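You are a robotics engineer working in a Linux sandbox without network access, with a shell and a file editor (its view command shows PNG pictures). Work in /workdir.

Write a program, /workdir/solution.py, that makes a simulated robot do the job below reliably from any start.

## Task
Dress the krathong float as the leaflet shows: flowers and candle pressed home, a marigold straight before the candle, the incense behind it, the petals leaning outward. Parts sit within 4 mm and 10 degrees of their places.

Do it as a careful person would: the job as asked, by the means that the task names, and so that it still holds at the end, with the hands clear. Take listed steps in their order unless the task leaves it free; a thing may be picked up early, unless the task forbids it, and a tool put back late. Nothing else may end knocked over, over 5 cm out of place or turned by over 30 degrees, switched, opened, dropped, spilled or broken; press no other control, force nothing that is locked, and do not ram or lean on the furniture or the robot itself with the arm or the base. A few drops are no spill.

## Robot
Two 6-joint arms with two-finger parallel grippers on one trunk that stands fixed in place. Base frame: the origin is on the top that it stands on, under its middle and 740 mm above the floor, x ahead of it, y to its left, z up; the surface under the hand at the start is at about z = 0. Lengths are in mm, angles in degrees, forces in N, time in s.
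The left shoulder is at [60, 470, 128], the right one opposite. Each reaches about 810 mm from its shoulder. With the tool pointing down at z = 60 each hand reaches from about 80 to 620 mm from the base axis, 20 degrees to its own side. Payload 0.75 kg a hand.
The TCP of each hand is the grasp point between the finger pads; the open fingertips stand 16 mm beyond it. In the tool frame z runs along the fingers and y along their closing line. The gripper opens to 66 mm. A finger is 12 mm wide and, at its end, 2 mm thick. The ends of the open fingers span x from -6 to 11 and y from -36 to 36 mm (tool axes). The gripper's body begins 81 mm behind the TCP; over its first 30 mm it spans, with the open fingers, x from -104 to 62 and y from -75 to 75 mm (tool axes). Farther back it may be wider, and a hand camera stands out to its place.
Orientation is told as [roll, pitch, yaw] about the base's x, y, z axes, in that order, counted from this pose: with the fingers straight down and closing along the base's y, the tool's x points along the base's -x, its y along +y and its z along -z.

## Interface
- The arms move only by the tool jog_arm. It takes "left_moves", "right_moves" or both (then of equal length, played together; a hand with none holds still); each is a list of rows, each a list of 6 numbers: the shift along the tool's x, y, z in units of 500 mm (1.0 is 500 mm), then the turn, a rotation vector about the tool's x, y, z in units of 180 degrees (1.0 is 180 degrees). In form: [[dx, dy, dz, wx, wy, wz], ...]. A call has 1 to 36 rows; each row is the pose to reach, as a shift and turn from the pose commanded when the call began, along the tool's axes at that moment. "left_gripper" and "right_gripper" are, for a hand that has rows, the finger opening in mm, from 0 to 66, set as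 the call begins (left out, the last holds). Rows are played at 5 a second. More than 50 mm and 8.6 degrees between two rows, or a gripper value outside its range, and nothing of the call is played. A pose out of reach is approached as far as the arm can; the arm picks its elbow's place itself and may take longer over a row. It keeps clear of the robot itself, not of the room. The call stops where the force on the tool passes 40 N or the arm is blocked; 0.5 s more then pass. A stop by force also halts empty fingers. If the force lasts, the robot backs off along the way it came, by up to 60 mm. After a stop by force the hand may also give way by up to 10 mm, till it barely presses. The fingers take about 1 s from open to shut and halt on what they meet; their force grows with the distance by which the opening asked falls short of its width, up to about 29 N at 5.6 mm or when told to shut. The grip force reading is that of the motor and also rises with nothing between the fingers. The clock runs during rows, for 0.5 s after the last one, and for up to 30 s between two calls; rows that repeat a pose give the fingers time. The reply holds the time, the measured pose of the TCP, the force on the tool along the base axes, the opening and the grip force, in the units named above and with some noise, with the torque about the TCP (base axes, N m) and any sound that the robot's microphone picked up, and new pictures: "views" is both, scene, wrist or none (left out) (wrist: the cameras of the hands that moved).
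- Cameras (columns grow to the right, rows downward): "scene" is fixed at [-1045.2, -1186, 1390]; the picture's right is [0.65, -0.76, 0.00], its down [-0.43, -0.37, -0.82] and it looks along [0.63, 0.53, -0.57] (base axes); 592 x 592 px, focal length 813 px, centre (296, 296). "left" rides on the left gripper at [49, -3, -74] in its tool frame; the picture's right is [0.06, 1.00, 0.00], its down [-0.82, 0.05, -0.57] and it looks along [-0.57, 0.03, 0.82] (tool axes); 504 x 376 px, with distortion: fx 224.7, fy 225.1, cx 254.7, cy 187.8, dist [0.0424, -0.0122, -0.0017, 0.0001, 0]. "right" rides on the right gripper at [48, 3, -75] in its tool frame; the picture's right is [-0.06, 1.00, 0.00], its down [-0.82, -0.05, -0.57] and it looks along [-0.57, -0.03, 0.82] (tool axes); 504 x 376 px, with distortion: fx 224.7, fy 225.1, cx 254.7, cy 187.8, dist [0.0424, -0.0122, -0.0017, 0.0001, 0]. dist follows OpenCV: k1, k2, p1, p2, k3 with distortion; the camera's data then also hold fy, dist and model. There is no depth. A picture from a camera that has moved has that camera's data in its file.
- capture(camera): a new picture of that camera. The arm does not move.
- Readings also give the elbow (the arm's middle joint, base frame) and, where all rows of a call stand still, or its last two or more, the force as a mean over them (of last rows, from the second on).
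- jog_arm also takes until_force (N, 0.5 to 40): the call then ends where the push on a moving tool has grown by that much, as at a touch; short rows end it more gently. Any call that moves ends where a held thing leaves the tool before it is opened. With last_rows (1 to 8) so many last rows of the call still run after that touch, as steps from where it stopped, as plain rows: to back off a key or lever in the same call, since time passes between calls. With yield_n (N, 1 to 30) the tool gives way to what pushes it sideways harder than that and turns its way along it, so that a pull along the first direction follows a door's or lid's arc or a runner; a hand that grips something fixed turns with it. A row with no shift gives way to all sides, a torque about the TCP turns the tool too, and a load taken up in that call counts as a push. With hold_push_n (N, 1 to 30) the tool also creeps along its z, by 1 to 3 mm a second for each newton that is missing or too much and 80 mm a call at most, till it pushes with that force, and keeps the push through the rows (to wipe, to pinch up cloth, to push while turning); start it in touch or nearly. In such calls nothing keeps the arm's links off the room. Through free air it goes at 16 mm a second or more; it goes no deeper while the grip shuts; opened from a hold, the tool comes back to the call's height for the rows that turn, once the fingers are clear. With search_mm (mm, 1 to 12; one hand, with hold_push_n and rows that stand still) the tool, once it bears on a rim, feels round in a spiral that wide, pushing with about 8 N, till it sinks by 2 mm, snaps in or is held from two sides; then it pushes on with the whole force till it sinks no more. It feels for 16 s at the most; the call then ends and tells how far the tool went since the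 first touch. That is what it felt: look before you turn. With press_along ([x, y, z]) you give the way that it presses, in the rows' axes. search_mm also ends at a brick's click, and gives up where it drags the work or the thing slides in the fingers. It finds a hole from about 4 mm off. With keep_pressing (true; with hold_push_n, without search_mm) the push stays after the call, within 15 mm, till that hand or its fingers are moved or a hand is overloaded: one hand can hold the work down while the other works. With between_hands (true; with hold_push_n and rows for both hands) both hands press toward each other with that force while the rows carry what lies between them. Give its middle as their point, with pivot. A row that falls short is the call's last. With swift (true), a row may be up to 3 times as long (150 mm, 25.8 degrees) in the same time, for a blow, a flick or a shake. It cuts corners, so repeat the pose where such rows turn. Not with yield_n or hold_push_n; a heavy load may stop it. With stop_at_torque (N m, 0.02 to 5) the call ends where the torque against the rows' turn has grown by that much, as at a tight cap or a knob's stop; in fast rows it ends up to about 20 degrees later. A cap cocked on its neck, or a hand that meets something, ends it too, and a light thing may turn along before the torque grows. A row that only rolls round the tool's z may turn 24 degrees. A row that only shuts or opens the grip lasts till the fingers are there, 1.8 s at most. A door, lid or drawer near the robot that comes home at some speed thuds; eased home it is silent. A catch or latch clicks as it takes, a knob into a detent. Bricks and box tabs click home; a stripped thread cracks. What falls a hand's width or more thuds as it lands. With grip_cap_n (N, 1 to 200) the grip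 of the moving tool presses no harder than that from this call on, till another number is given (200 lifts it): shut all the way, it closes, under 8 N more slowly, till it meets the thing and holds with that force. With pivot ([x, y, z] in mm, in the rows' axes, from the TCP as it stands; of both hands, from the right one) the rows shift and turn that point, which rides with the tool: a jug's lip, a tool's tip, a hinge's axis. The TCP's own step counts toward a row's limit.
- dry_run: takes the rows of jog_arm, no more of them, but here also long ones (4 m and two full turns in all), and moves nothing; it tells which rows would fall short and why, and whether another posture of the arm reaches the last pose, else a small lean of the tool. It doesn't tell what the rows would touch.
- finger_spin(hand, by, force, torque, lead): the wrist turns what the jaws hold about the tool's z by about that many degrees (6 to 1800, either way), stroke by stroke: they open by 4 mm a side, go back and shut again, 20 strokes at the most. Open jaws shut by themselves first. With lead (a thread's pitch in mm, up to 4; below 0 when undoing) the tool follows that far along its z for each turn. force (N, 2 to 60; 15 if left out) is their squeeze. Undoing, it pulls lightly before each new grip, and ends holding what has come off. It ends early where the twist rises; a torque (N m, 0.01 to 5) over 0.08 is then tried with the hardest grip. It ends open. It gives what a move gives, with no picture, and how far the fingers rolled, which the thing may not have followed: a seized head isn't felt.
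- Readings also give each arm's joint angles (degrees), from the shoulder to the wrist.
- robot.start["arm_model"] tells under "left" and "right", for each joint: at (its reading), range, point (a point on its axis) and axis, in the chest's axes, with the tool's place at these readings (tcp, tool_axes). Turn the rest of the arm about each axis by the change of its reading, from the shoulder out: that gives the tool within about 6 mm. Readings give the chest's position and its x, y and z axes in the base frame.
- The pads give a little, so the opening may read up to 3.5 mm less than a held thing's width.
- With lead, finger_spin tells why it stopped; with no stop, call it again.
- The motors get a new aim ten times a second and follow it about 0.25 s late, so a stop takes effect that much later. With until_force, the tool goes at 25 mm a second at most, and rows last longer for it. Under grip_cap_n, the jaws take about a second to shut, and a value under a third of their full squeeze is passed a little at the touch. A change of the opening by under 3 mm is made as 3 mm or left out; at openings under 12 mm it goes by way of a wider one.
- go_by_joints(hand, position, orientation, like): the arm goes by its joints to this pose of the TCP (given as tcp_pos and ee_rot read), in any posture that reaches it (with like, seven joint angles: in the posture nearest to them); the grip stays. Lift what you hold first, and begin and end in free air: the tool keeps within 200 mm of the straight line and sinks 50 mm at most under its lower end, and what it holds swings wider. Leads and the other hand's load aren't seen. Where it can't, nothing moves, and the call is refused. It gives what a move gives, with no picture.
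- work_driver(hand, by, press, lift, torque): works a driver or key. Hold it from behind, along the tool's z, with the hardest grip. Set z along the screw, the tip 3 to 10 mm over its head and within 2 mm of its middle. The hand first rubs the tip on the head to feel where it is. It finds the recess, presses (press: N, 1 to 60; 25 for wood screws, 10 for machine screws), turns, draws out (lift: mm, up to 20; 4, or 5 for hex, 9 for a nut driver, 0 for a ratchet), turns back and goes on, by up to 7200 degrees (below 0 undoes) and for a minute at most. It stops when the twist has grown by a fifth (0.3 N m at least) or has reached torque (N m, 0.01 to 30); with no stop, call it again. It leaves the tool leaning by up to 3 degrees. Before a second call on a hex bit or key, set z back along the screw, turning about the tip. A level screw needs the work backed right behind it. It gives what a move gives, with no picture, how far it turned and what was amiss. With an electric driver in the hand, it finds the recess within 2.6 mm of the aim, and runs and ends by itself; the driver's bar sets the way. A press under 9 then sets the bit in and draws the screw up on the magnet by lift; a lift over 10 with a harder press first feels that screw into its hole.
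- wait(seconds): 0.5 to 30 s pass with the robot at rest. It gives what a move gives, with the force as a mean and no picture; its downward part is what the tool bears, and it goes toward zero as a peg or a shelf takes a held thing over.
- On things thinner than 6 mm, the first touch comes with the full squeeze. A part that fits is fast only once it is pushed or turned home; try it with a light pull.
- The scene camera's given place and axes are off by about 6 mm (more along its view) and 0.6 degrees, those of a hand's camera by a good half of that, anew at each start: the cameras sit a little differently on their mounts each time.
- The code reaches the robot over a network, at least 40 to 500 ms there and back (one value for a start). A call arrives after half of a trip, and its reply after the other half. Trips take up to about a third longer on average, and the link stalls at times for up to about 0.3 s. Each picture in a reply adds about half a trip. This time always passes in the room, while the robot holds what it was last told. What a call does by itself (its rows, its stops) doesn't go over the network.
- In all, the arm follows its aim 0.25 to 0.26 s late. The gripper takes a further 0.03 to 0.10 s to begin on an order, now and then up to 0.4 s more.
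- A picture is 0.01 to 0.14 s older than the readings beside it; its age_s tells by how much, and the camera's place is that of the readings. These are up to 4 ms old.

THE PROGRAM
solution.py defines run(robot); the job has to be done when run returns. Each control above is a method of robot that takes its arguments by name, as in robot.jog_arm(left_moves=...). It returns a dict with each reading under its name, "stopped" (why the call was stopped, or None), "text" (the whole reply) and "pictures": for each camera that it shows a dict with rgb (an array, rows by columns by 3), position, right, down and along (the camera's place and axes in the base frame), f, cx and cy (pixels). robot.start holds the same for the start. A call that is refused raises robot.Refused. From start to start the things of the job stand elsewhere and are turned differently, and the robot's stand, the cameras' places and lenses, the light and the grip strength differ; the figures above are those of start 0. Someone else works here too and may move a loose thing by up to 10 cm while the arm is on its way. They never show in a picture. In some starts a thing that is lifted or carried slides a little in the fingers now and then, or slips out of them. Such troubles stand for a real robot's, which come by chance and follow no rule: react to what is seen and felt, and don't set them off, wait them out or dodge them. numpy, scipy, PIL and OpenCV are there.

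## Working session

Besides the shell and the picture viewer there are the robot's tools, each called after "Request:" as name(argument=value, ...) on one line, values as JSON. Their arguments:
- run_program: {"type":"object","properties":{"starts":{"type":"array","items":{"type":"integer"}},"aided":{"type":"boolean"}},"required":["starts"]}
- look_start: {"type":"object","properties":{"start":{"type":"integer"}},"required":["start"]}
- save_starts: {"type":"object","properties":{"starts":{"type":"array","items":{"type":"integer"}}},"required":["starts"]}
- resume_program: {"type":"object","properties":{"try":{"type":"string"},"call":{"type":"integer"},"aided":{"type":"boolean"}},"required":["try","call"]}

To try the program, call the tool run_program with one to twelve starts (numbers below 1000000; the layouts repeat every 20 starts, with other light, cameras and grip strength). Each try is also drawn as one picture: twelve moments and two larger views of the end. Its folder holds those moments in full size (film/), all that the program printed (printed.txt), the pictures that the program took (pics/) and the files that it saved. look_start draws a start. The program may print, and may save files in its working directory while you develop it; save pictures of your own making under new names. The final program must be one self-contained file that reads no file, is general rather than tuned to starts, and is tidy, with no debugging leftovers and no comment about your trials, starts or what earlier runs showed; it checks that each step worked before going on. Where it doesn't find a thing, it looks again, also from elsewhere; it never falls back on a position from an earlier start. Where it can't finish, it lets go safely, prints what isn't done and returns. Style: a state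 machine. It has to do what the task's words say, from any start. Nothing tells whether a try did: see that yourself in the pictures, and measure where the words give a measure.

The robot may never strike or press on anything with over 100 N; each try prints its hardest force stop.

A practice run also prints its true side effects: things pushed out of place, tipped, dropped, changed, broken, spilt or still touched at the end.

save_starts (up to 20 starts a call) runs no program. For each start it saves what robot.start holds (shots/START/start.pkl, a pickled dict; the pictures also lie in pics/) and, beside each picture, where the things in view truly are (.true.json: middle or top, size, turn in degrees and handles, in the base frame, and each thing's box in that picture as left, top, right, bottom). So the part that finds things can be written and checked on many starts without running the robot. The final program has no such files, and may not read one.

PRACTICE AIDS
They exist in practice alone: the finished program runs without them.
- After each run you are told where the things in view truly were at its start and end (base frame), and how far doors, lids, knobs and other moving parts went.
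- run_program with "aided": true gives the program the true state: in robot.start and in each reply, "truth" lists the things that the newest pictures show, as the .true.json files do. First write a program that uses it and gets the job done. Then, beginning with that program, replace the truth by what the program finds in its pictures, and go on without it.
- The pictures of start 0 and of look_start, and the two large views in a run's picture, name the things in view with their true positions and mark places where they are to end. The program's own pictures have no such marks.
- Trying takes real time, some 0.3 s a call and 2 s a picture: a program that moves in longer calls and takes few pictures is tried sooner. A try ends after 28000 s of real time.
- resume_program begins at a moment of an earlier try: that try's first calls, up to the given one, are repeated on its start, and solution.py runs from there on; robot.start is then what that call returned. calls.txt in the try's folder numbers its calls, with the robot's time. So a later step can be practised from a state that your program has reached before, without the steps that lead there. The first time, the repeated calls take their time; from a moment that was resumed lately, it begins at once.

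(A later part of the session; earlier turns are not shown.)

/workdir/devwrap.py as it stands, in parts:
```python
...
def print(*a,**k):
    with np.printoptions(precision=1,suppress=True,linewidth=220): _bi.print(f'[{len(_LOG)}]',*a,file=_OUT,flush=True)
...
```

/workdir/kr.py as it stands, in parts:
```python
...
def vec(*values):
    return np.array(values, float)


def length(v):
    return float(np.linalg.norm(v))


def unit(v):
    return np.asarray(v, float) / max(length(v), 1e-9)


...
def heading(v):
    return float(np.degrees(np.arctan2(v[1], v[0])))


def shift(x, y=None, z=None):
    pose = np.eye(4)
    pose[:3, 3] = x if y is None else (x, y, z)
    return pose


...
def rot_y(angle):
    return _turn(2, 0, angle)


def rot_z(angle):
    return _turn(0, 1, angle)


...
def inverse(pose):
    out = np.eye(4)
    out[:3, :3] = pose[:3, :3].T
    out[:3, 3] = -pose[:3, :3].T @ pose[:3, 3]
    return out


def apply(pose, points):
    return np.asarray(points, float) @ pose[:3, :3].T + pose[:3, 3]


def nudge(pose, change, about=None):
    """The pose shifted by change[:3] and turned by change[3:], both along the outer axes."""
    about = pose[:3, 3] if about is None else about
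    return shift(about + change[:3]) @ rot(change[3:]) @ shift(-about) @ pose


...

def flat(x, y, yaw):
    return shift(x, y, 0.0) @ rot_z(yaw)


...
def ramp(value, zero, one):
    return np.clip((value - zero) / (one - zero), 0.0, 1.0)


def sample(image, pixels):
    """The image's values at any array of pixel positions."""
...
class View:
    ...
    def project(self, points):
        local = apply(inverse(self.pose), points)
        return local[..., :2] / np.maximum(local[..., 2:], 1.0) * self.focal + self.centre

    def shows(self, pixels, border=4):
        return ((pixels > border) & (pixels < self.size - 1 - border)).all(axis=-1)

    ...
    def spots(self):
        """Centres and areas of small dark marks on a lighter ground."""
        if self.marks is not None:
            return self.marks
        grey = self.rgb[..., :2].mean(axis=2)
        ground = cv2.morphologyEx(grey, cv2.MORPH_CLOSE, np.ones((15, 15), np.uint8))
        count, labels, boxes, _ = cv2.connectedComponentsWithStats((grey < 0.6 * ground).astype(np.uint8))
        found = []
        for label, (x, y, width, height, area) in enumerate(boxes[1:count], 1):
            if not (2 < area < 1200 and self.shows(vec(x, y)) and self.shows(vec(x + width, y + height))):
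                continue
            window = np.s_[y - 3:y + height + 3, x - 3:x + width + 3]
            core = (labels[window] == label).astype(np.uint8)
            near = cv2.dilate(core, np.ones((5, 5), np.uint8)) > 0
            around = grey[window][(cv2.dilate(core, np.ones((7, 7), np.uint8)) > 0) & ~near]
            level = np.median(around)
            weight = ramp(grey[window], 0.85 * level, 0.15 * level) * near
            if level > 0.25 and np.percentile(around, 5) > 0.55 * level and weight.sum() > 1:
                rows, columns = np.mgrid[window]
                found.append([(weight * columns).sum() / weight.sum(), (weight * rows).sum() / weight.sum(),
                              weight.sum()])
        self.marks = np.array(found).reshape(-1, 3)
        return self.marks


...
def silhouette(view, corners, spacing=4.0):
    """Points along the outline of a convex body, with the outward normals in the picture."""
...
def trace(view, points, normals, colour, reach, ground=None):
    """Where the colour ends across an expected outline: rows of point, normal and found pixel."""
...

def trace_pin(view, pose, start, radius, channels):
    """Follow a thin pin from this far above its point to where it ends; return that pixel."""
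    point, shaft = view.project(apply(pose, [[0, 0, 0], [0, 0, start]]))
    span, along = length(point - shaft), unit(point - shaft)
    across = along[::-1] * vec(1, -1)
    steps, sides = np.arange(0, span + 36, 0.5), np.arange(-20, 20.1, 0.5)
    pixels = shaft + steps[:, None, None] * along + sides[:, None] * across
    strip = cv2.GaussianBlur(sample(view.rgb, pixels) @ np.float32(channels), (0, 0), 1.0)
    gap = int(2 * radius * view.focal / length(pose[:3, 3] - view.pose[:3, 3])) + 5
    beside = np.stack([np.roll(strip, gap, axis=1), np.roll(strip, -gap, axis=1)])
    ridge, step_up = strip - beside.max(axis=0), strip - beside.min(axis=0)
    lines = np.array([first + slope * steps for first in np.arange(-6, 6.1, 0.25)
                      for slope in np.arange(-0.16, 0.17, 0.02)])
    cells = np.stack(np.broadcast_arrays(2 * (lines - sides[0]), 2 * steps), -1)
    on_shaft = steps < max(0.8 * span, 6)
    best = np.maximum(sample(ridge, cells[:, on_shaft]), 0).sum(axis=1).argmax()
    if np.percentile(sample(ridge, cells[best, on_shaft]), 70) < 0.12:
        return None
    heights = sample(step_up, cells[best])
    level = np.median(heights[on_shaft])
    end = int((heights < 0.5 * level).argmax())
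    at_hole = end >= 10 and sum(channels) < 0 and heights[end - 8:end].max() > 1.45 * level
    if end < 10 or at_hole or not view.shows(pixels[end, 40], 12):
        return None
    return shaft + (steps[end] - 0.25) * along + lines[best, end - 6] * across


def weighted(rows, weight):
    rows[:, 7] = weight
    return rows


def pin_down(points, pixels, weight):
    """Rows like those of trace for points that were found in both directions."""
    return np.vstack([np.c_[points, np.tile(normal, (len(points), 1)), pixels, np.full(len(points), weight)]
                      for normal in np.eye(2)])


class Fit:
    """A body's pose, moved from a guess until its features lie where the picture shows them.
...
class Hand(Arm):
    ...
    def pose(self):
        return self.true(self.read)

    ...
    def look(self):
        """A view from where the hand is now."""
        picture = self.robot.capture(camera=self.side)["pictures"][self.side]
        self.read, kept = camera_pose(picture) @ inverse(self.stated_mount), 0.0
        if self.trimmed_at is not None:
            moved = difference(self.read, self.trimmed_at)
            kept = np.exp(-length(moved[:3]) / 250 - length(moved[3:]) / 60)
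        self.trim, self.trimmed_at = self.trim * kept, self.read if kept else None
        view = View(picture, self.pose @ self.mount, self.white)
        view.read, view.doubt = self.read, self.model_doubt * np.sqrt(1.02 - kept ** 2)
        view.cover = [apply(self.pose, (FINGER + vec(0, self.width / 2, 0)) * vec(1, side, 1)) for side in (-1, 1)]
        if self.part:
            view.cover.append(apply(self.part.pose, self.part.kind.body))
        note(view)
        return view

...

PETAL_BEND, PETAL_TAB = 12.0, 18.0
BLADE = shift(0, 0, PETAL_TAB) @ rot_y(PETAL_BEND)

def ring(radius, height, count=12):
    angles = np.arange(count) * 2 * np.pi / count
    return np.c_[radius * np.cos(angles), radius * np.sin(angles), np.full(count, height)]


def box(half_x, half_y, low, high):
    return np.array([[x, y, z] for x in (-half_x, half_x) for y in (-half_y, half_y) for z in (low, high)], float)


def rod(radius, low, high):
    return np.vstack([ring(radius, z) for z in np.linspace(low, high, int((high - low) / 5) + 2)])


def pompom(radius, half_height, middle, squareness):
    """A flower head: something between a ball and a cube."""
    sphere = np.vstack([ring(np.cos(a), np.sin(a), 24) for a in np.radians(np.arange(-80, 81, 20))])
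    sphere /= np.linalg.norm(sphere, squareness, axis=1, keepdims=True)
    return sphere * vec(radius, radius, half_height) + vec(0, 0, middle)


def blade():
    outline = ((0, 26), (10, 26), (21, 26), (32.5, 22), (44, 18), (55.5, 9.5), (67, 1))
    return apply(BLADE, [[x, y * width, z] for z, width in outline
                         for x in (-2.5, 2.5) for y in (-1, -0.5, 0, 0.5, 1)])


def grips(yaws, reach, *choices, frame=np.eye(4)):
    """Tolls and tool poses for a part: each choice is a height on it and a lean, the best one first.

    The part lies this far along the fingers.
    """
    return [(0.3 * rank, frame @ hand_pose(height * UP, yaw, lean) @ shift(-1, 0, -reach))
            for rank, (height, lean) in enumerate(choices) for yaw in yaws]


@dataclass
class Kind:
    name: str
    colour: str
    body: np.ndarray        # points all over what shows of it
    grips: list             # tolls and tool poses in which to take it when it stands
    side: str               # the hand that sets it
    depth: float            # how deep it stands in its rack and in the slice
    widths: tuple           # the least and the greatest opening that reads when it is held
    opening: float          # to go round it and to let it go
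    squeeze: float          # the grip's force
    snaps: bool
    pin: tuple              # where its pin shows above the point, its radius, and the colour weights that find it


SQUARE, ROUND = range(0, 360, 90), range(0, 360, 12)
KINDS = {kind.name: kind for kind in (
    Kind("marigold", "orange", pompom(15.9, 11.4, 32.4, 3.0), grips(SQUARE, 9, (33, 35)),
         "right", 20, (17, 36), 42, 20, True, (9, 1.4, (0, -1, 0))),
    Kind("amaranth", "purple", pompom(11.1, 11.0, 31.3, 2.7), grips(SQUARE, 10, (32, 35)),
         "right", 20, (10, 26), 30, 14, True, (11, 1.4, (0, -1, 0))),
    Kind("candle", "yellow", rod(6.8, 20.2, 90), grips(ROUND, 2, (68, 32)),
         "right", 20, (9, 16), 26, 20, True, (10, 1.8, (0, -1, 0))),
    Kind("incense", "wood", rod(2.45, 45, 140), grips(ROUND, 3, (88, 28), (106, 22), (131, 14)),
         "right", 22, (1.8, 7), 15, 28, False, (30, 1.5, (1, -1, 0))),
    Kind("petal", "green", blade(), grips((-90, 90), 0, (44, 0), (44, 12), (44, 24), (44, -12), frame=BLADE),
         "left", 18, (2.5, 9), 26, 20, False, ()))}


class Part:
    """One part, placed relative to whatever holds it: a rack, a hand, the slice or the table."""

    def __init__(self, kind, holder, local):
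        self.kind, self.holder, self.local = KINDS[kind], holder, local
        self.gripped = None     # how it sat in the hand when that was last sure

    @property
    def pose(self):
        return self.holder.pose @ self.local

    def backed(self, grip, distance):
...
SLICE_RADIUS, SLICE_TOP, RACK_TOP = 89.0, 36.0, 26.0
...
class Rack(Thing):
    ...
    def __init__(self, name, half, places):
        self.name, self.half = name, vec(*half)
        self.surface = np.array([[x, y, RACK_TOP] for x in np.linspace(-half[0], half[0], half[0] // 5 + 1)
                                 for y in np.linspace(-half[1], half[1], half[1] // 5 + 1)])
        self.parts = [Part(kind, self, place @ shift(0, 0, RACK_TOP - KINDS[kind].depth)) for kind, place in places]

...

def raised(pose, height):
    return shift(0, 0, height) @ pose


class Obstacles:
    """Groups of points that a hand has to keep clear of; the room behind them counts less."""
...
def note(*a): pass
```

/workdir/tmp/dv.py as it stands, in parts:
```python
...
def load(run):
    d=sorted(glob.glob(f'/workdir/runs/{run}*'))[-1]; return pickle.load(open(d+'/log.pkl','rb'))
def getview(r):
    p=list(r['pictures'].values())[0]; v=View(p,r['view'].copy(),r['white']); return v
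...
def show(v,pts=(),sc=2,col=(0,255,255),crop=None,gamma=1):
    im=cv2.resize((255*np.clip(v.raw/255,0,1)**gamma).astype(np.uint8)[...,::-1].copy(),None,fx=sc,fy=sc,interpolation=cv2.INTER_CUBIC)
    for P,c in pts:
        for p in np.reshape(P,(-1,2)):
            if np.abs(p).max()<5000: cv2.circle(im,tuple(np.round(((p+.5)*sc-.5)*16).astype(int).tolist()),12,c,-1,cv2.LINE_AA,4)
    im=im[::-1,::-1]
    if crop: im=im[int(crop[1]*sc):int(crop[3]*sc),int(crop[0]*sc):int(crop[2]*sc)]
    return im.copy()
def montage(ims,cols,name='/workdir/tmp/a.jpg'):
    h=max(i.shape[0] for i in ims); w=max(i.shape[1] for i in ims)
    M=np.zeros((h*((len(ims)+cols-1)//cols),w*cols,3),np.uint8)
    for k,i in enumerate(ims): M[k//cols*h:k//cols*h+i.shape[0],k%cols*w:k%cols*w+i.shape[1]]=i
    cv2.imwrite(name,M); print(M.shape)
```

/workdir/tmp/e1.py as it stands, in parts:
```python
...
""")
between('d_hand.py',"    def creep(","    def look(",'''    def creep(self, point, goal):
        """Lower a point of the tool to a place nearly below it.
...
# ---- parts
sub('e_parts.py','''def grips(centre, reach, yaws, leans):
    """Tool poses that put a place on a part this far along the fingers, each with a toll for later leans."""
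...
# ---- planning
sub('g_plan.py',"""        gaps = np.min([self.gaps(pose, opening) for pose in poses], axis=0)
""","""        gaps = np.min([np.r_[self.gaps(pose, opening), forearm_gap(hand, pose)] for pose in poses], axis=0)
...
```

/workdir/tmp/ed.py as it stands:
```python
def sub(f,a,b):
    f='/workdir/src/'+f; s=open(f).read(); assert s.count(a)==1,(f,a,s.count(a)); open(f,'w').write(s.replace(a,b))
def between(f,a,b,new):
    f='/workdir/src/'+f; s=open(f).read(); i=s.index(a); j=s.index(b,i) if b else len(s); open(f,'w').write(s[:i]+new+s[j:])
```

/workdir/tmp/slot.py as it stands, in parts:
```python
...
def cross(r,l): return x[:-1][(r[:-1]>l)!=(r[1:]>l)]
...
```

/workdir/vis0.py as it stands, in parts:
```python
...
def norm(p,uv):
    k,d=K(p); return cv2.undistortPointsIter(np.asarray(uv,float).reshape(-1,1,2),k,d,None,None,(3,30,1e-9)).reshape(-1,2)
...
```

View /workdir/tmp/a.jpg

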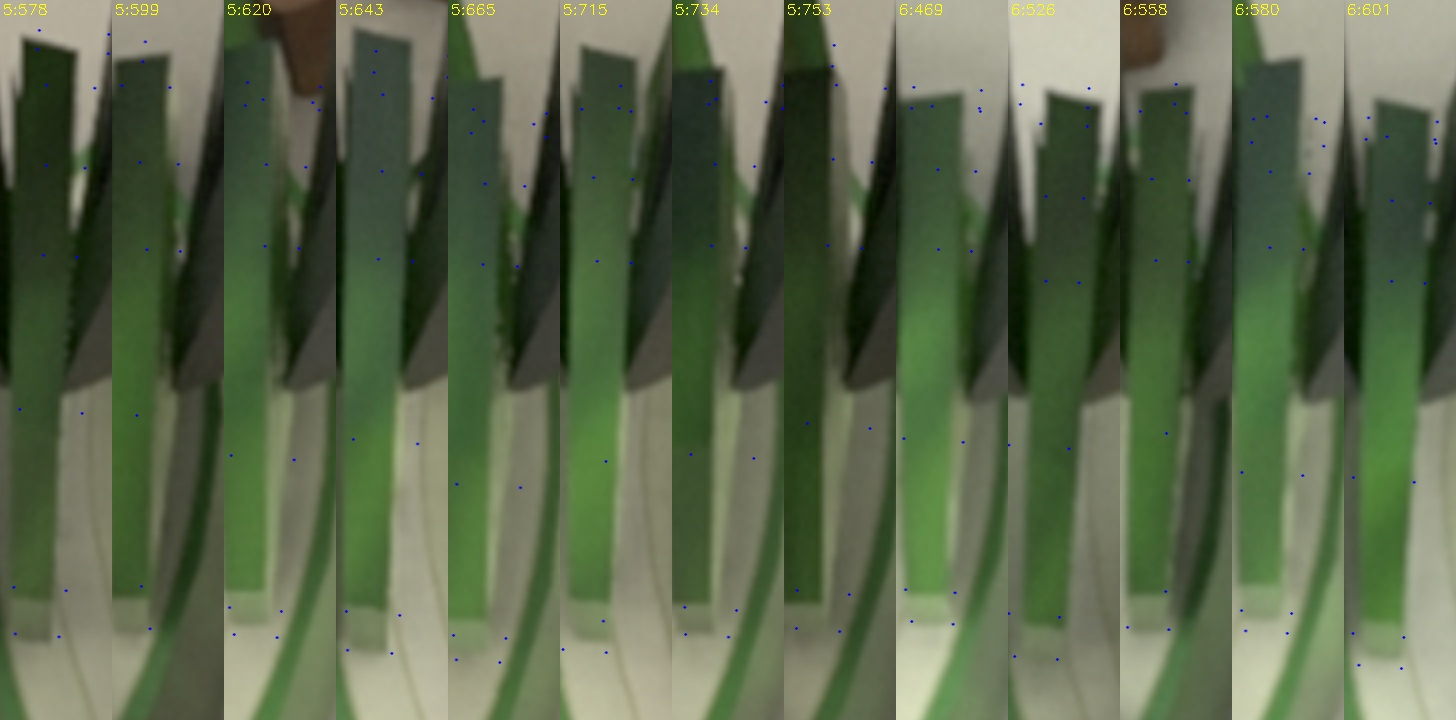

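```bash
cd /workdir/tmp && cat > pt.py <<'E'
from dv import *
def steps_along(view, start, end, beyond, half):
    """Pixels at which the colour changes abruptly on the way from start to past end."""
    along = unit(end - start)
    steps = np.arange(0, length(end - start) + beyond, 0.5)
    pixels = start + steps[:, None, None] * along + np.arange(-half, half + 0.1)[:, None] * along[::-1] * vec(1, -1)
    colours = cv2.GaussianBlur(sample(view.rgb, pixels).mean(axis=1), (1, 0), 0, sigmaY=1.0)
    change = np.linalg.norm(colours[4:] - colours[:-4], axis=1)
    level = np.linalg.norm(colours[2:-2], axis=1) + 0.15
    found = []
    for k in range(3, len(change) - 3):
        if change[k] == change[k - 3:k + 4].max() and change[k] > 0.03 * level[k]:
            finer = 0.25 * (change[k + 1] - change[k - 1]) / (2 * change[k] - change[k - 1] - change[k + 1] + 1e-9)
            found.append((steps[k + 2] + finer - length(end - start), change[k] / level[k]))
    return found
def sides(view, pose, reach):
    t=np.linspace(0.08,0.62,14)[:,None]
    rows=[]
    for x in (-2.5,2.5):
        cam=np.sign(apply(inverse(pose),view.pose[:3,3])[1])
        pts=apply(pose@BLADE,vec(x,26*cam,21)*(1-t)+vec(x,18*cam,44)*t)
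        px=view.project(pts); n=unit(px[-1]-px[0])[::-1]*vec(1,-1)
        n*=np.sign(n@(view.project(pts[0]+(pose@BLADE)[:3,0]*x)-px[0]))
        steps=np.arange(-reach-2,reach+2.1,.5)
        lev=sample(view.rgb[...,[0,2]].sum(axis=2),px[:,None]+n*steps[:,None])
        rise=(lev[:,4:]-lev[:,:-4])
        rel=rise/(lev[:,4:]+lev[:,:-4]+.1)
        k=rel[:,1:-1].argmax(axis=1)+1; r=np.arange(len(k))
        w=np.maximum(rise,0)*(np.abs(np.arange(rise.shape[1])-k[:,None])<=4)
        at=(w**2*steps[2:-2]).sum(1)/np.maximum((w**2).sum(1),1e-9)
        rows.append(np.c_[pts,np.tile(n,(len(k),1)),px+n*at[:,None],np.full(len(k),.5)][rel[r,k]>.08])
    return np.vstack(rows)
if __name__=='__main__':
  for run in sys.argv[1:]:
    L=load(run); first=0
    for i,r in enumerate(L):
        if r['tag'].startswith('grip<pick'): first=2
        if 'part' in r and r['part'][0]=='petal' and first:
            first-=1
            v=getview(r); H=v.pose@inverse(r['mount']); F=H@r['gripped']; fr=shift(H[:3,3])@rot_z(heading(v.pose[:,2]))
            fit=Fit(v,F,lambda p,re:sides(v,p,re),vec(1,1,1,1.5,1,.5),(7,3,2),fr); B=fit.pose@BLADE
            cam=np.sign(apply(inverse(B),v.pose[:3,3])[1])
            a,b,c,d,e=v.project(apply(B,[[0,26*cam,0],[0,26*cam,21],[0,22*cam,32.5],[0,12*cam,52],[0,-cam,67]]))
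            f=lambda s:' '.join(f'{x:.1f}({y*100:.0f})' for x,y in s[:4])
            m=fit.misses; h=len(m)//2
            print(run[-1],i+1,int(cam),fit.count,'dy %.1f w %.1f'%(fit.change[1],2*m.mean()),'| %.1f'%length(a-b),f(steps_along(v,c,b,26,3)),'|',f(steps_along(v,d,e,30,4)))
E
python pt.py 021_start1 021_start5 021_start6
```

```text
1 393 -1 18 dy 0.8 w -0.6 | 10.1 -3.1(24) 6.7(23) | -48.1(6) -42.4(5) -35.4(5) -31.0(4)
1 395 -1 15 dy 0.7 w -1.0 | 10.1 -3.1(25) 6.7(21) | -47.7(8) -40.6(4) -36.2(5) -30.9(10)
1 447 1 14 dy -0.8 w -2.1 | 10.3 -2.8(4) 5.1(15) 9.1(4) 14.3(41) | -48.0(4) -38.8(3) -23.3(18) -15.0(80)
1 449 1 14 dy -0.8 w 0.5 | 10.2 -8.0(3) 4.6(22) 13.6(49) | -22.7(21) -14.6(74)
1 498 -1 22 dy 1.0 w -0.9 | 10.2 1.3(15) 10.9(32) | -46.1(4) -41.8(3) -31.3(4) -26.5(4)
1 500 -1 28 dy 1.1 w -1.0 | 10.3 1.3(14) 10.9(28) | -49.3(4) -40.1(4) -35.7(3) -27.2(5)
1 521 -1 22 dy 0.8 w -1.4 | 9.8 -0.6(31) 8.8(25) 15.4(3) 18.9(4) | -44.7(6) -32.9(4) -28.7(6) -16.1(3)
1 523 -1 22 dy 0.8 w -1.5 | 9.8 -0.6(29) 8.8(29) | -47.4(4) -45.0(5) -28.0(5) -24.0(5)
1 544 1 19 dy -0.7 w 1.7 | 10.7 1.0(22) 11.7(34) | -50.6(5) -47.5(4) -41.7(4) -37.9(6)
1 546 1 25 dy -0.9 w -1.4 | 10.7 -1.3(3) 2.7(26) 13.3(24) 19.0(4) | -51.1(5) -46.0(5) -41.2(4) -17.9(7)
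5 470 1 14 dy -0.9 w -2.5 | 11.0 -0.8(26) 9.5(16) | -61.1(7) -56.5(5) -47.7(3) -42.0(3)
5 472 1 14 dy -0.8 w -1.2 | 11.0 -1.3(26) 9.0(23) | -62.0(5) -58.6(5) -46.0(4) -41.1(4)
5 591 -1 12 dy 0.6 w -2.8 | 9.0 -1.4(25) 7.7(21) | -45.4(3) -7.2(5) 1.2(45)
5 593 -1 14 dy 0.5 w -2.6 | 9.0 -1.5(29) 2.8(5) 7.6(25) | -22.1(4) -11.4(4) -4.2(5) 1.2(43)
5 612 -1 11 dy 0.7 w -2.5 | 9.7 1.3(28) 10.0(18) | -59.8(4) -36.9(3) -12.3(4) -5.8(5)
5 614 -1 14 dy 0.7 w -2.4 | 9.6 1.3(30) 10.0(19) | -1.1(19) 4.4(6) 11.9(4)
5 634 1 21 dy -0.9 w -1.6 | 10.8 -1.2(21) 9.9(36) | -60.1(3) -56.1(5) 3.2(12) 8.9(32)
5 636 1 14 dy -0.8 w 0.8 | 10.8 -2.8(23) 8.3(29) | -54.0(5) 3.9(14) 8.3(33) 16.5(3)
5 656 -1 18 dy 1.5 w -0.9 | 9.7 2.8(22) 11.0(16) 15.5(4) 20.9(5) | -5.8(12) 5.2(5) 14.3(11) 21.4(8)
5 658 -1 14 dy 0.9 w -2.3 | 9.6 3.9(25) 12.0(11) | -46.1(4) -5.6(33) -0.6(10) 6.1(7)
5 679 1 27 dy -1.0 w -0.5 | 10.7 -2.9(24) 8.4(27) | -28.3(3) 2.7(59)
5 681 1 11 dy -0.8 w -2.8 | 10.9 -2.5(25) 8.5(13) 21.5(4) | -40.4(3) -26.2(4) -10.4(6) 2.6(61)
5 727 -1 14 dy 0.7 w -2.8 | 8.6 0.9(37) 8.6(23) | -53.1(5) -47.8(4) -20.7(4) -15.1(3)
5 729 -1 14 dy 0.8 w -2.6 | 8.7 -10.2(3) 1.0(37) 8.7(21) 16.5(3) | -56.9(5) -53.9(5) -24.0(5) -2.5(57)
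5 746 -1 14 dy 0.8 w -2.4 | 8.4 1.7(32) 8.9(21) 18.0(4) | -54.9(3) -51.3(4) -32.7(4) -28.3(5)
5 748 -1 14 dy 0.8 w -2.7 | 8.4 1.5(35) 8.9(7) 17.2(5) | -52.8(5) -39.9(3) -30.3(3) -26.8(4)
6 460 -1 14 dy 1.2 w -1.3 | 8.3 -2.7(26) 5.1(3) 16.1(5) 21.5(4) | -50.8(4) -43.8(3) -36.9(3) -0.4(61)
6 462 -1 17 dy 1.1 w -1.5 | 8.3 -2.3(26) 5.5(8) 11.6(4) 15.7(3) | -55.9(3) -49.6(4) -38.4(3) -0.5(56)
6 482 1 16 dy -1.0 w -2.0 | 10.8 -17.1(3) -11.6(4) 3.7(15) 12.6(23) | -61.1(3) -52.7(4) -48.4(3) -44.1(4)
6 484 1 14 dy -0.9 w -2.2 | 10.8 3.6(19) 12.6(19) | -53.5(3) -40.6(3) -20.0(3) -17.2(3)
6 540 -1 14 dy 0.8 w -2.4 | 8.4 -0.8(25) 9.1(23) 17.6(3) | -48.3(4) -13.5(3) 2.2(38)
6 542 -1 14 dy 0.8 w -2.4 | 8.4 -0.8(25) 3.9(3) 9.0(29) | -48.6(4) -5.7(4) 6.1(19)
6 572 -1 24 dy 0.8 w -1.9 | 8.4 -2.6(26) 6.5(18) | -47.3(5) -11.2(4) 4.4(50)
6 574 -1 22 dy 0.9 w -1.6 | 8.4 -2.7(25) 6.4(14) 14.6(4) | -50.9(4) -45.7(3) -9.0(4) 4.9(37)
6 593 1 22 dy -0.8 w -1.0 | 9.9 -12.1(4) -7.6(4) -0.4(19) 8.3(27) | -56.4(4) -51.5(4) -47.9(3) -43.3(4)
6 595 1 14 dy -0.7 w -0.2 | 9.9 -0.7(24) 8.1(23) | -59.3(4) -51.5(4) -43.5(4) -15.9(10)
6 614 -1 14 dy 0.8 w -2.8 | 8.2 -0.3(34) 6.8(18) 20.8(3) | -56.9(3) -37.2(4) -2.7(19) 3.5(12)
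6 616 -1 14 dy 0.8 w -2.4 | 8.2 -0.1(36) 6.9(21) | -51.6(3) -46.5(3) -34.9(4) -23.5(4)
6 655 1 13 dy -0.7 w 1.1 | 10.5 -4.8(25) 5.6(18) | -48.8(3) -9.0(8) 5.2(41)
6 657 1 12 dy -0.9 w -2.4 | 10.5 -12.0(3) -3.3(26) 7.1(16) | 4.5(45)
6 675 -1 14 dy 1.0 w -2.1 | 7.9 4.1(29) 12.3(6) 19.1(3) 23.3(3) | -54.0(5) -48.3(5) -42.3(3) -18.1(4)
6 677 -1 18 dy 1.0 w -1.9 | 7.9 4.2(29) 10.8(28) | -55.2(6) -44.3(3) -22.3(4) -6.1(67)
```

```bash
cd /workdir/tmp && cat > pv.py <<'E'
from dv import *
ims=[]
for a in sys.argv[1:]:
    run,n=a.split(':'); L=load(run if len(run)>1 else '021_start'+run); r=L[int(n)-1]; v=getview(r); F=v.pose@inverse(r['mount'])@r['gripped']
    P=[(v.project(apply(F@BLADE,[[x,y*w,z] for x in(-2.5,2.5) for y in (-1,1) for z,w in ((0,26),(21,26),(44,18),(67,1))])),(255,0,0))]
    im=show(v,P,3.6,crop=(234,125,266,320),gamma=.75); cv2.putText(im,a[-7:],(2,14),0,.5,(0,255,255),1); ims.append(im)
montage(ims,13)
E
python pv.py 1:447 1:546 5:591 5:614 5:634 5:656 5:658 5:748 6:460 6:542 6:614 6:657 6:675
```

```text
(702, 1495, 3)
```

View /workdir/tmp/a.jpg

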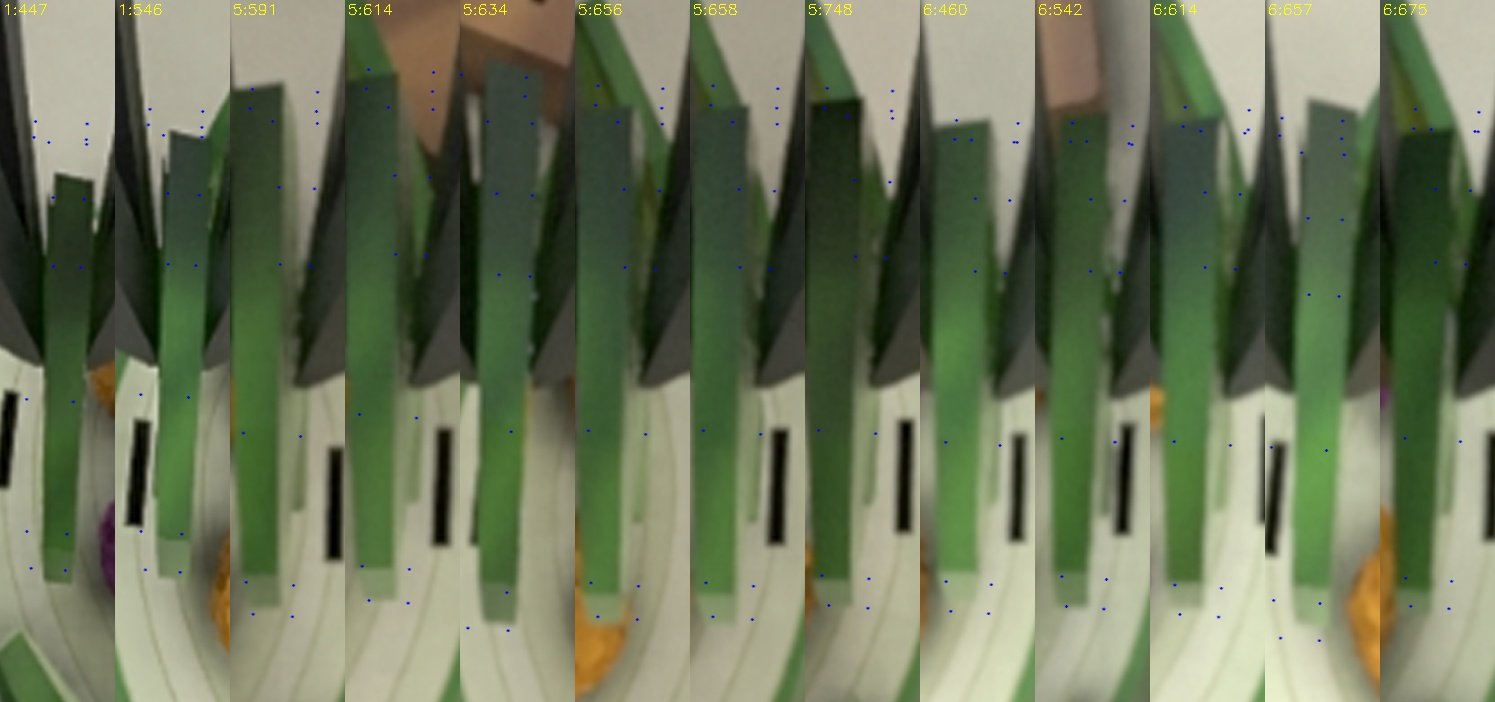

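```bash
cd /workdir/tmp && sed -i 's/for x in (-2.5,2.5):/for x in (-2.0,2.0):/' pt.py && cat > pt2.py <<'E'
from pt import *
for run in sys.argv[1:]:
    L=load(run); first=0
    for i,r in enumerate(L):
        if r['tag'].startswith('grip<pick'): first=1
        if 'part' in r and r['part'][0]=='petal' and first:
            first-=1
            v=getview(r); H=v.pose@inverse(r['mount']); F=H@r['gripped']; fr=shift(H[:3,3])@rot_z(heading(v.pose[:,2]))
            fit=Fit(v,F,lambda p,re:sides(v,p,re),vec(1,1,1,1.5,1,.3),(7,3,2),fr); B=fit.pose@BLADE
            cam=np.sign(apply(inverse(B),v.pose[:3,3])[1])
            a,b=v.project(apply(B,[[1.5,3*cam,-17.6],[5,3*cam,-17.6]])); sc=length(a-b)/3.5
            st=steps_along(v,a,b,6,4)
            m=fit.misses
            Bh=inverse(H)@B
            print(run[-1],i+1,int(cam),fit.count,'w %.1f'%(2*m.mean()),'y at grip %.2f'%apply(Bh,vec(0,0,44))[1],'y at edge %.2f'%apply(Bh,vec(0,23*cam,30))[1],'cam y %.1f'%r['mount'][1,3],' '.join(f'{5+x/sc:.1f}({y*100:.0f})' for x,y in st))
E
python pt2.py 021_start1 021_start3 021_start5 021_start6 | sort -k3,3 -s
```

```text
1 393 -1 28 w 0.5 y at grip 0.47 y at edge 0.47 cam y -1.9 3.0(25) 5.7(137)
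1 498 -1 28 w 1.1 y at grip 0.57 y at edge 0.73 cam y -1.9 6.0(149)
1 521 -1 28 w 0.6 y at grip 0.35 y at edge 0.41 cam y -1.9 5.5(26)
3 371 -1 28 w 0.2 y at grip 0.32 y at edge 0.38 cam y -5.4 4.0(34) 6.0(13)
3 393 -1 25 w -0.0 y at grip 0.18 y at edge 0.11 cam y -5.4 3.9(47) 5.6(74)
3 413 -1 26 w 0.8 y at grip 0.25 y at edge 0.34 cam y -5.4 3.2(22) 5.8(129)
3 446 -1 28 w 0.3 y at grip 0.20 y at edge 0.20 cam y -5.4 4.4(39) 6.9(144)
3 469 -1 28 w 0.6 y at grip 0.48 y at edge 0.64 cam y -5.4 4.6(44)
5 591 -1 28 w -0.2 y at grip 0.35 y at edge 0.30 cam y -3.6 4.5(35)
5 612 -1 28 w 0.1 y at grip 0.46 y at edge 0.41 cam y -3.6 4.5(28)
5 656 -1 22 w 0.5 y at grip 0.53 y at edge 0.62 cam y -3.6 4.7(15)
5 727 -1 28 w -0.1 y at grip 0.50 y at edge 0.54 cam y -3.6 4.2(33)
5 746 -1 28 w 0.1 y at grip 0.50 y at edge 0.56 cam y -3.6 4.1(32) 5.7(123)
6 460 -1 17 w 0.5 y at grip 0.39 y at edge 0.38 cam y -2.5 4.3(25) 6.4(107)
6 540 -1 28 w 0.0 y at grip 0.50 y at edge 0.64 cam y -2.5 4.7(29)
6 572 -1 26 w 0.7 y at grip 0.37 y at edge 0.42 cam y -2.5 4.7(58) 6.8(87)
6 614 -1 28 w -0.3 y at grip 0.52 y at edge 0.61 cam y -2.5 3.0(9) 5.0(20)
6 675 -1 28 w 0.3 y at grip 0.57 y at edge 0.75 cam y -2.5 4.6(31)
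1 447 1 28 w 0.2 y at grip -0.43 y at edge -0.61 cam y -1.9 4.4(79) 6.6(11)
1 544 1 14 w 2.0 y at grip 0.89 y at edge 1.04 cam y -1.9 4.1(114)
3 502 1 28 w 0.3 y at grip -0.60 y at edge -0.73 cam y -5.4 3.1(6) 6.6(74)
5 470 1 28 w 0.1 y at grip -0.60 y at edge -0.72 cam y -3.6 5.6(75)
5 634 1 23 w 0.9 y at grip -0.44 y at edge -0.67 cam y -3.6 6.7(65)
5 679 1 19 w 2.0 y at grip -0.23 y at edge -0.48 cam y -3.6 6.9(59)
6 482 1 28 w 0.5 y at grip -0.57 y at edge -0.66 cam y -2.5 4.9(67)
6 593 1 21 w 1.3 y at grip -0.38 y at edge -0.56 cam y -2.5 6.4(69)
6 655 1 20 w 0.4 y at grip -0.48 y at edge -0.63 cam y -2.5 5.5(79)
```

```bash
cd /workdir
cd tmp && python - <<'E'
from ed import *
# ---- vision
sub('c_vision.py','''            level = np.median(around)
            weight = ramp(grey[window], 0.85 * level, 0.15 * level) * near
''','''            level = np.median(around) + 1e-3
            weight = ramp(grey[window], 0.85 * level, 0.15 * level) * near
''')
sub('c_vision.py','''def trace_pin(''','''def trace_rise(view, points, normal, reach):
    """Like trace, where the picture gets brighter most steeply along one direction."""
    steps = np.arange(-reach - 2.0, reach + 2.1, 0.5)
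    pixels = view.project(points)
    level = sample(view.rgb[..., 0] + view.rgb[..., 2], pixels[:, None] + normal * steps[:, None])
    rise = np.maximum(level[:, 4:] - level[:, :-4], 0)
    share = (rise / (level[:, 4:] + level[:, :-4] + 0.1))[:, 1:-1]
    weights = rise ** 2 * (np.abs(np.arange(rise.shape[1]) - 1 - share.argmax(axis=1)[:, None]) <= 4) + 1e-12
    found = pixels + normal * (weights @ steps[2:-2] / weights.sum(axis=1))[:, None]
    return np.c_[points, np.tile(normal, (len(points), 1)), found, np.ones(len(points))][share.max(axis=1) > 0.08]


def colour_steps(view, pixel, along, before, beyond):
    """How far from a pixel, along a direction, the colour changes abruptly."""
    steps = np.arange(-before - 2.5, beyond + 2.6, 0.5)
    band = pixel + steps[:, None, None] * along + np.arange(-2.5, 3)[:, None] * along[::-1] * vec(1, -1)
    colours = cv2.GaussianBlur(sample(view.rgb, band).mean(axis=1), (1, 7), 1.0)
    change = np.linalg.norm(colours[4:] - colours[:-4], axis=1)
    least = 0.1 * (np.linalg.norm(colours[2:-2], axis=1) + 0.15)
    return [steps[k + 2] + 0.25 * (change[k + 1] - change[k - 1]) / (2 * change[k] - change[k - 1] - change[k + 1])
            for k in range(3, len(change) - 3) if change[k] > least[k] and change[k - 3:k + 4].argmax() == 3]


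def trace_pin(''')
# ---- parts
between('e_parts.py','PETAL_BEND, PETAL_TAB','def ring(','''BLADE = shift(0, 0, 18) @ rot_y(10.5)
BLADE_OUTLINE = ((0, 26), (10, 26), (20, 26), (32, 22), (44, 18), (55.5, 9.5), (67, 1))     # height, half width


''')
between('e_parts.py','def blade():','def grips(','''def blade():
    return apply(BLADE, [[x, y * width, z] for z, width in BLADE_OUTLINE
                         for x in (-2, 2.3) for y in (-1, -0.5, 0, 0.5, 1)])


''')
between('e_parts.py','@dataclass\nclass Kind',None,'''@dataclass
class Kind:
    name: str
    side: str               # the hand that sets it
    colour: str
    body: np.ndarray        # points all over what shows of it when it stands
    stem: np.ndarray        # and over its pin or tab
    depth: float            # how deep it stands in its rack and in the slice
    snaps: bool
    grips: list             # tolls and tool poses in which to take it when it stands
    opening: float          # to go round it and to let it go
    shut: float             # the opening asked to hold it; flowers would be crushed by less
    squeeze: float          # the grip's greatest force
    widths: tuple           # the least and the greatest opening that reads when it is held
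    pin: tuple = ()         # where its pin shows above the point, its radius, and the colour weights that find it


SQUARE, ROUND = range(0, 360, 90), range(0, 360, 12)
KINDS = {kind.name: kind for kind in (
    Kind("marigold", "right", "orange", pompom(15.9, 11.4, 32.4, 3.0), rod(1.4, 0, 21), 20, True,
         grips(SQUARE, 9, (33, 35)), 42, 21, 20, (21.8, 36), (9, 1.4, (0, -1, 0))),
    Kind("amaranth", "right", "purple", pompom(11.1, 11.0, 31.3, 2.7), rod(1.4, 0, 21), 20, True,
         grips(SQUARE, 9.5, (32, 35)), 30, 13.8, 14, (14.4, 26), (11, 1.4, (0, -1, 0))),
    Kind("candle", "right", "yellow", rod(6.8, 20.2, 90), rod(1.8, 0, 20), 20, True,
         grips(ROUND, 2, (68, 32)), 26, 0, 20, (9, 16), (10, 1.8, (0, -1, 0))),
    Kind("incense", "right", "wood", rod(2.45, 45, 140), rod(1.5, 0, 45), 22, False,
         grips(ROUND, 3, (88, 28), (106, 22), (131, 14)), 15, 0, 28, (1.8, 7), (30, 1.5, (1, -1, 0))),
    Kind("petal", "left", "green", blade(), box(1.3, 10, 0, 18), 18, False,
         grips((-90, 90), 0, (44, 0), (44, 12), (44, 24), (44, -12), frame=BLADE @ shift(0.45, 0, 0)),
         26, 0, 20, (2.5, 9)))}


class Part:
    """A part on a pin, placed relative to whatever holds it: a rack, a hand, the slice or the table."""

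    spread = vec(2, 0.8, 0.7, 1.5, 2.5, 0.5)        # how far it may have moved in the fingers

    def __init__(self, kind, holder, local):
        self.kind, self.holder, self.local = KINDS[kind], holder, local
        self.gripped = None     # how it sat in the hand when that was last sure

    @property
    def pose(self):
        return self.holder.pose @ self.local

    def backed(self, grip, distance):
        """A tool pose on the part, drawn back along the part's length."""
        return shift(self.pose[:3, 2] * distance) @ grip

    def squared(self, local):
        """The turn by which closing fingers lay the part in their middle plane."""
        return np.cross(local[:3, 2], unit(local[:3, 2] * vec(1, 0, 1)))

    def taken_by(self, hand, spot):
        """Pass into a hand whose fingers meet at this spot."""
        local = inverse(hand.pose) @ self.pose
        spot = apply(local, spot)
        self.holder, self.local = hand, nudge(local, np.r_[0, -spot[1], 0, np.degrees(self.squared(local))], spot)
        self.gripped = self.local
        return self

    def match(self, view, pose, reach):
        return weighted(trace(view, *silhouette(view, apply(pose, self.kind.body), 3.0), self.kind.colour, reach), 0.12)

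    def shown(self, view):
        """The share of the part that has its colour in the view, of what the fingers leave to see."""
        body = self.kind.body
        points = apply(self.pose, 0.75 * body + 0.25 * body.mean(axis=0))
        free = view.shows(view.project(points)) * (1 - view.share("black", points))
        return float((view.share(self.kind.colour, points) * free).sum() / max(free.sum(), 5))

    def axes(self, view):
        """The axes along which spread is told."""
        return rot_z(heading(view.pose[:, 2]))

    def match_held(self, view, pose, reach):
        return self.match(view, pose, reach)

    def ends(self, view, pose):
        """Rows like those of trace for the marks that tell where the part's point is, or None."""
        point = trace_pin(view, pose, *self.kind.pin)
        return None if point is None else pin_down(np.zeros((1, 3)), [point], 6.0)

    def track_in_hand(self, view):
        """Find how the part sits between the fingers, starting from how it was gripped."""
        hand = self.holder
        frame = shift(hand.pose[:3, 3]) @ self.axes(view)
        fit = Fit(view, self.pose, lambda pose, reach: self.match_held(view, pose, reach), self.spread, (14, 6, 3), frame)
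        ends = self.ends(view, fit.pose)
        if ends is not None:
            def match(pose, reach):
                return np.vstack([self.match_held(view, pose, reach), np.c_[apply(pose, ends[:, :3]), ends[:, 3:]]])
            fit = Fit(view, hand.pose @ self.gripped, match, self.spread, (20, 6, 3), frame)
        note('in hand', fit.change, fit.count, len(fit.misses), ends is not None and fit.misses[-len(ends):])
        self.local = inverse(hand.pose) @ fit.pose
        return ends is not None


class Petal(Part):
    """A petal is held by its faces, so the hand's camera sees only the strip of its near edge."""

    spread = vec(0.4, 1.2, 2.5, 3.0, 0.8, 0.6)

    def backed(self, grip, distance):
        return shift((self.pose @ BLADE)[:3, 2] * distance) @ grip

    def squared(self, local):
        face = (local @ BLADE)[:3, 0]
        return np.cross(face, vec(0, np.sign(face[1]), 0))

    def axes(self, view):
        return shift(-(self.pose @ BLADE)[:3, 3]) @ self.pose @ BLADE

    def edge(self, view, pose, *corners):
        """Corners of the outline on the camera's side, in the part's frame."""
        near = np.sign(apply(inverse(pose), view.pose[:3, 3])[1])
        return apply(BLADE, [[0, near * BLADE_OUTLINE[k][1], BLADE_OUTLINE[k][0]] for k in corners])

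    def match_held(self, view, pose, reach):
        low, high = apply(pose, self.edge(view, pose, 2, 4))
        middle, rows = low + (high - low) * np.linspace(0.08, 0.62, 14)[:, None], []
        across = unit(view.project(high) - view.project(low))[::-1] * vec(1, -1)
        for face in np.outer((-2, 2), (pose @ BLADE)[:3, 0]):
            outward = np.sign(across @ (view.project(low + face) - view.project(low)))
            rows.append(trace_rise(view, middle + face, outward * across, min(reach, 6) / 2 + 0.5))
        return weighted(np.vstack(rows), 0.5)

    def ends(self, view, pose):
        """The strip ends at the apex; at its other end it turns pale between the widest point and the base."""
        points = self.edge(view, pose, 0, 2, 6) * vec(1, 1, 1)
        points[2, 1] *= -1
        base, widest, apex = view.project(apply(pose, points))
        down = unit(widest - apex)
        lower, upper = colour_steps(view, widest, down, 16, 26), colour_steps(view, apex, -down, 28, 22)
        if not lower or not upper:
            return None
        rows = [[*points[1], *down, *(widest + lower[0] * down), 5.0], [*points[2], *down, *(apex - upper[0] * down), 2.0]]
        if len(lower) > 1 and lower[1] - lower[0] < 16:
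            rows.append([*points[0], *down, *(widest + lower[1] * down), 2.5])
        return np.array(rows)


''')
sub('e_parts.py',' * vec(1, 1, 1)\n','\n')
sub('f_things.py','''        self.parts = [Part(kind, self, place @ shift(0, 0, RACK_TOP - KINDS[kind].depth)) for kind, place in places]''',
'''        self.parts = [(Petal if kind == "petal" else Part)(kind, self, raised(place, RACK_TOP - KINDS[kind].depth))
                      for kind, place in places]''')
sub('g_plan.py','''def raised(pose, height):
    return shift(0, 0, height) @ pose


''','')
sub('a_geom.py','''def flat(x, y, yaw):''','''def raised(pose, height):
    return shift(0, 0, height) @ pose


def flat(x, y, yaw):''')
sub('d_hand.py','''            view.cover.append(apply(self.part.pose, self.part.kind.body))''','''            view.cover += [apply(self.part.pose, body) for body in (self.part.kind.body, self.part.kind.stem)]''')
E
cd .. && python build.py dev && cd tmp && cat > pt3.py <<'E'
from dv import *
import kr
class H_: pass
for run in sys.argv[1:]:
    L=load(run); first=0
    for i,r in enumerate(L):
        if r['tag'].startswith('grip<pick'): first=3; g=None; out=''
        if 'part' in r and r['part'][0]=='petal' and first:
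            first-=1
            v=getview(r); h=H_(); h.pose=v.pose@inverse(r['mount'])
            if g is None: g=r['gripped']@shift(0.3,0,0)
            p=Petal('petal',h,g); p.gripped=g; got=[]
            kr.note=lambda *a: got.append(a)
            p.track_in_hand(v); a=got[0]
            tip=(inverse(g)@p.local)[:3,3]
            out+=f' {tip} th{a[1][3]:.1f} {a[2]}/{a[3]} {0 if a[4] is False else len(a[4])}|'
            if not first: print(run[-1],i+1,out)
E
python pt3.py 021_start1 021_start3 021_start5 021_start6
```

```text
1 398  [-1.2  2.8 -0.2] th1.6 31/31 3| [-1.3  2.8 -0.2] th1.6 31/31 3| [-1.3  2.8 -0.2] th1.6 28/29 3|
1 452  [-2.5 -0.7 -5.3] th-1.7 31/31 3| [-2.5 -0.6 -5.4] th-1.7 31/31 3| [-2.7 -0.7 -5.4] th-1.7 31/31 3|
1 503  [-1.4  0.  -0.2] th0.2 31/31 3| [-1.3  0.1 -0.2] th0.2 25/31 3| [-1.6  0.  -0.2] th0.2 28/28 3|
1 526  [-0.8  0.7  1.3] th0.3 31/31 3| [-0.7  0.7  1.3] th0.3 31/31 3| [-0.8  0.6  1.3] th0.3 31/31 3|
1 549  [-1.6 -0.3 -3. ] th-0.2 12/31 3| [-1.8 -0.2 -2.9] th-0.3 31/31 3| [-1.9 -0.2 -3. ] th-0.2 22/25 3|
3 376  [-1.1  2.1  0.5] th2.1 30/30 2| [-1.1  2.2  0.6] th2.1 30/30 2| [-1.2  1.6 -0.2] th1.3 31/31 3|
3 398  [-0.8  3.9  0.5] th3.4 29/29 2| [-1.   3.8  0.2] th3.1 21/26 2| [-1.3  2.8 -1.2] th1.6 31/31 3|
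3 418  [-1.  -0.3 -0.5] th0.1 28/31 3| [-0.9  0.  -0. ] th0.6 28/28 2| [-1.1 -0.3 -0.5] th0.1 31/31 3|
3 451  [-1.   1.8  0.2] th0.7 31/31 3| [-0.9  1.8  0.3] th0.7 31/31 3| [-1.   1.8  0.2] th0.8 31/31 3|
3 474  [-1.3 -1.2 -0. ] th0.4 31/31 3| [-1.3 -1.2 -0.1] th0.3 31/31 3| [-1.4 -1.1 -0.2] th0.4 31/31 3|
3 506  [-1.2 -0.4  0.4] th0.1 31/31 3| [-1.2 -0.4  0.4] th0.1 31/31 3| [-1.3 -0.4  0.6] th0.1 22/31 3|
5 475  [-1.5 -1.3 -0.4] th-0.5 31/31 3| [-1.5 -1.3 -0.5] th-0.4 31/31 3| [-1.5 -1.3 -0.5] th-0.5 24/27 3|
5 596  [-1.   1.  -0.2] th0.2 31/31 3| [-1.   1.1 -0.2] th0.2 31/31 3| [-1.1  1.  -0.2] th0.2 31/31 3|
5 617  [-1.   0.4 -0. ] th0.5 31/31 3| [-1.   0.3 -0. ] th0.5 31/31 3| [-1.   0.4  0.1] th0.5 31/31 3|
5 639  [-1.3 -0.7  0.2] th0.3 25/31 3| [-1.2 -0.3  1.5] th0.5 28/30 3| [-1.3 -0.7  0.2] th0.4 23/31 3|
5 661  [-1.6 -0.5 -1.1] th0.3 23/27 3| [-1.5 -0.4 -1. ] th0.5 27/29 3| [-1.6 -0.4 -1. ] th0.5 31/31 3|
5 684  [-0.5 -1.3 -0.3] th0.1 13/31 3| [-1.3 -1.3 -0.3] th0.1 31/31 3| [-1.4 -1.3 -0.2] th0.1 23/31 3|
5 731  [-1.4  0.6 -0.6] th0.6 31/31 3| [-1.4  0.6 -0.5] th0.7 31/31 3| [-1.4  0.5 -0.6] th0.6 31/31 3|
5 750  [-1.4  0.3 -0.2] th0.7 31/31 3| [-1.4  0.5 -0.1] th0.9 29/30 2| [-1.3  0.4 -0. ] th0.9 31/31 3|
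6 465  [-0.8  2.9  0.7] th2.4 20/20 2| [-1.   2.1 -0.5] th1.2 22/24 3| [-1.2  2.2 -0.1] th1.4 31/31 3|
6 487  [-1.6 -0.3 -1.7] th-0.9 31/31 3| [-1.7 -0.3 -1.7] th-0.8 31/31 3| [-1.6 -0.2 -2. ] th-0.6 27/31 3|
6 545  [-1.5 -0.1 -0.2] th-1.0 31/31 3| [-1.1 -0.7  1.3] th-1.4 31/31 3| [-1.4 -0.1 -0.1] th-1.0 31/31 3|
6 577  [-0.9  1.3  0.9] th0.1 31/31 3| [-1.   1.3  1. ] th0.1 28/31 3| [-1.   1.3  1. ] th0.1 31/31 3|
6 598  [-1.6 -1.5 -1.7] th-1.1 24/31 3| [-1.7 -1.5 -2. ] th-0.9 31/31 3| [-1.7 -1.5 -1.8] th-1.0 25/31 3|
6 619  [-1.6  1.4 -0.7] th1.2 31/31 3| [-1.4  1.4 -0.5] th1.3 31/31 3| [-1.5  1.4 -0.6] th1.2 31/31 3|
6 660  [-1.2 -1.9  0.9] th-0.5 24/30 3| [-1.1 -1.9  0.8] th-0.5 31/31 3| [-1.  -1.9  0.9] th-0.6 24/31 3|
6 680  [-1.7 -0.5 -0.6] th0.6 30/30 2| [-1.7 -0.6 -0.8] th0.5 31/31 3| [-1.7 -0.6 -0.7] th0.5 31/31 3|
```

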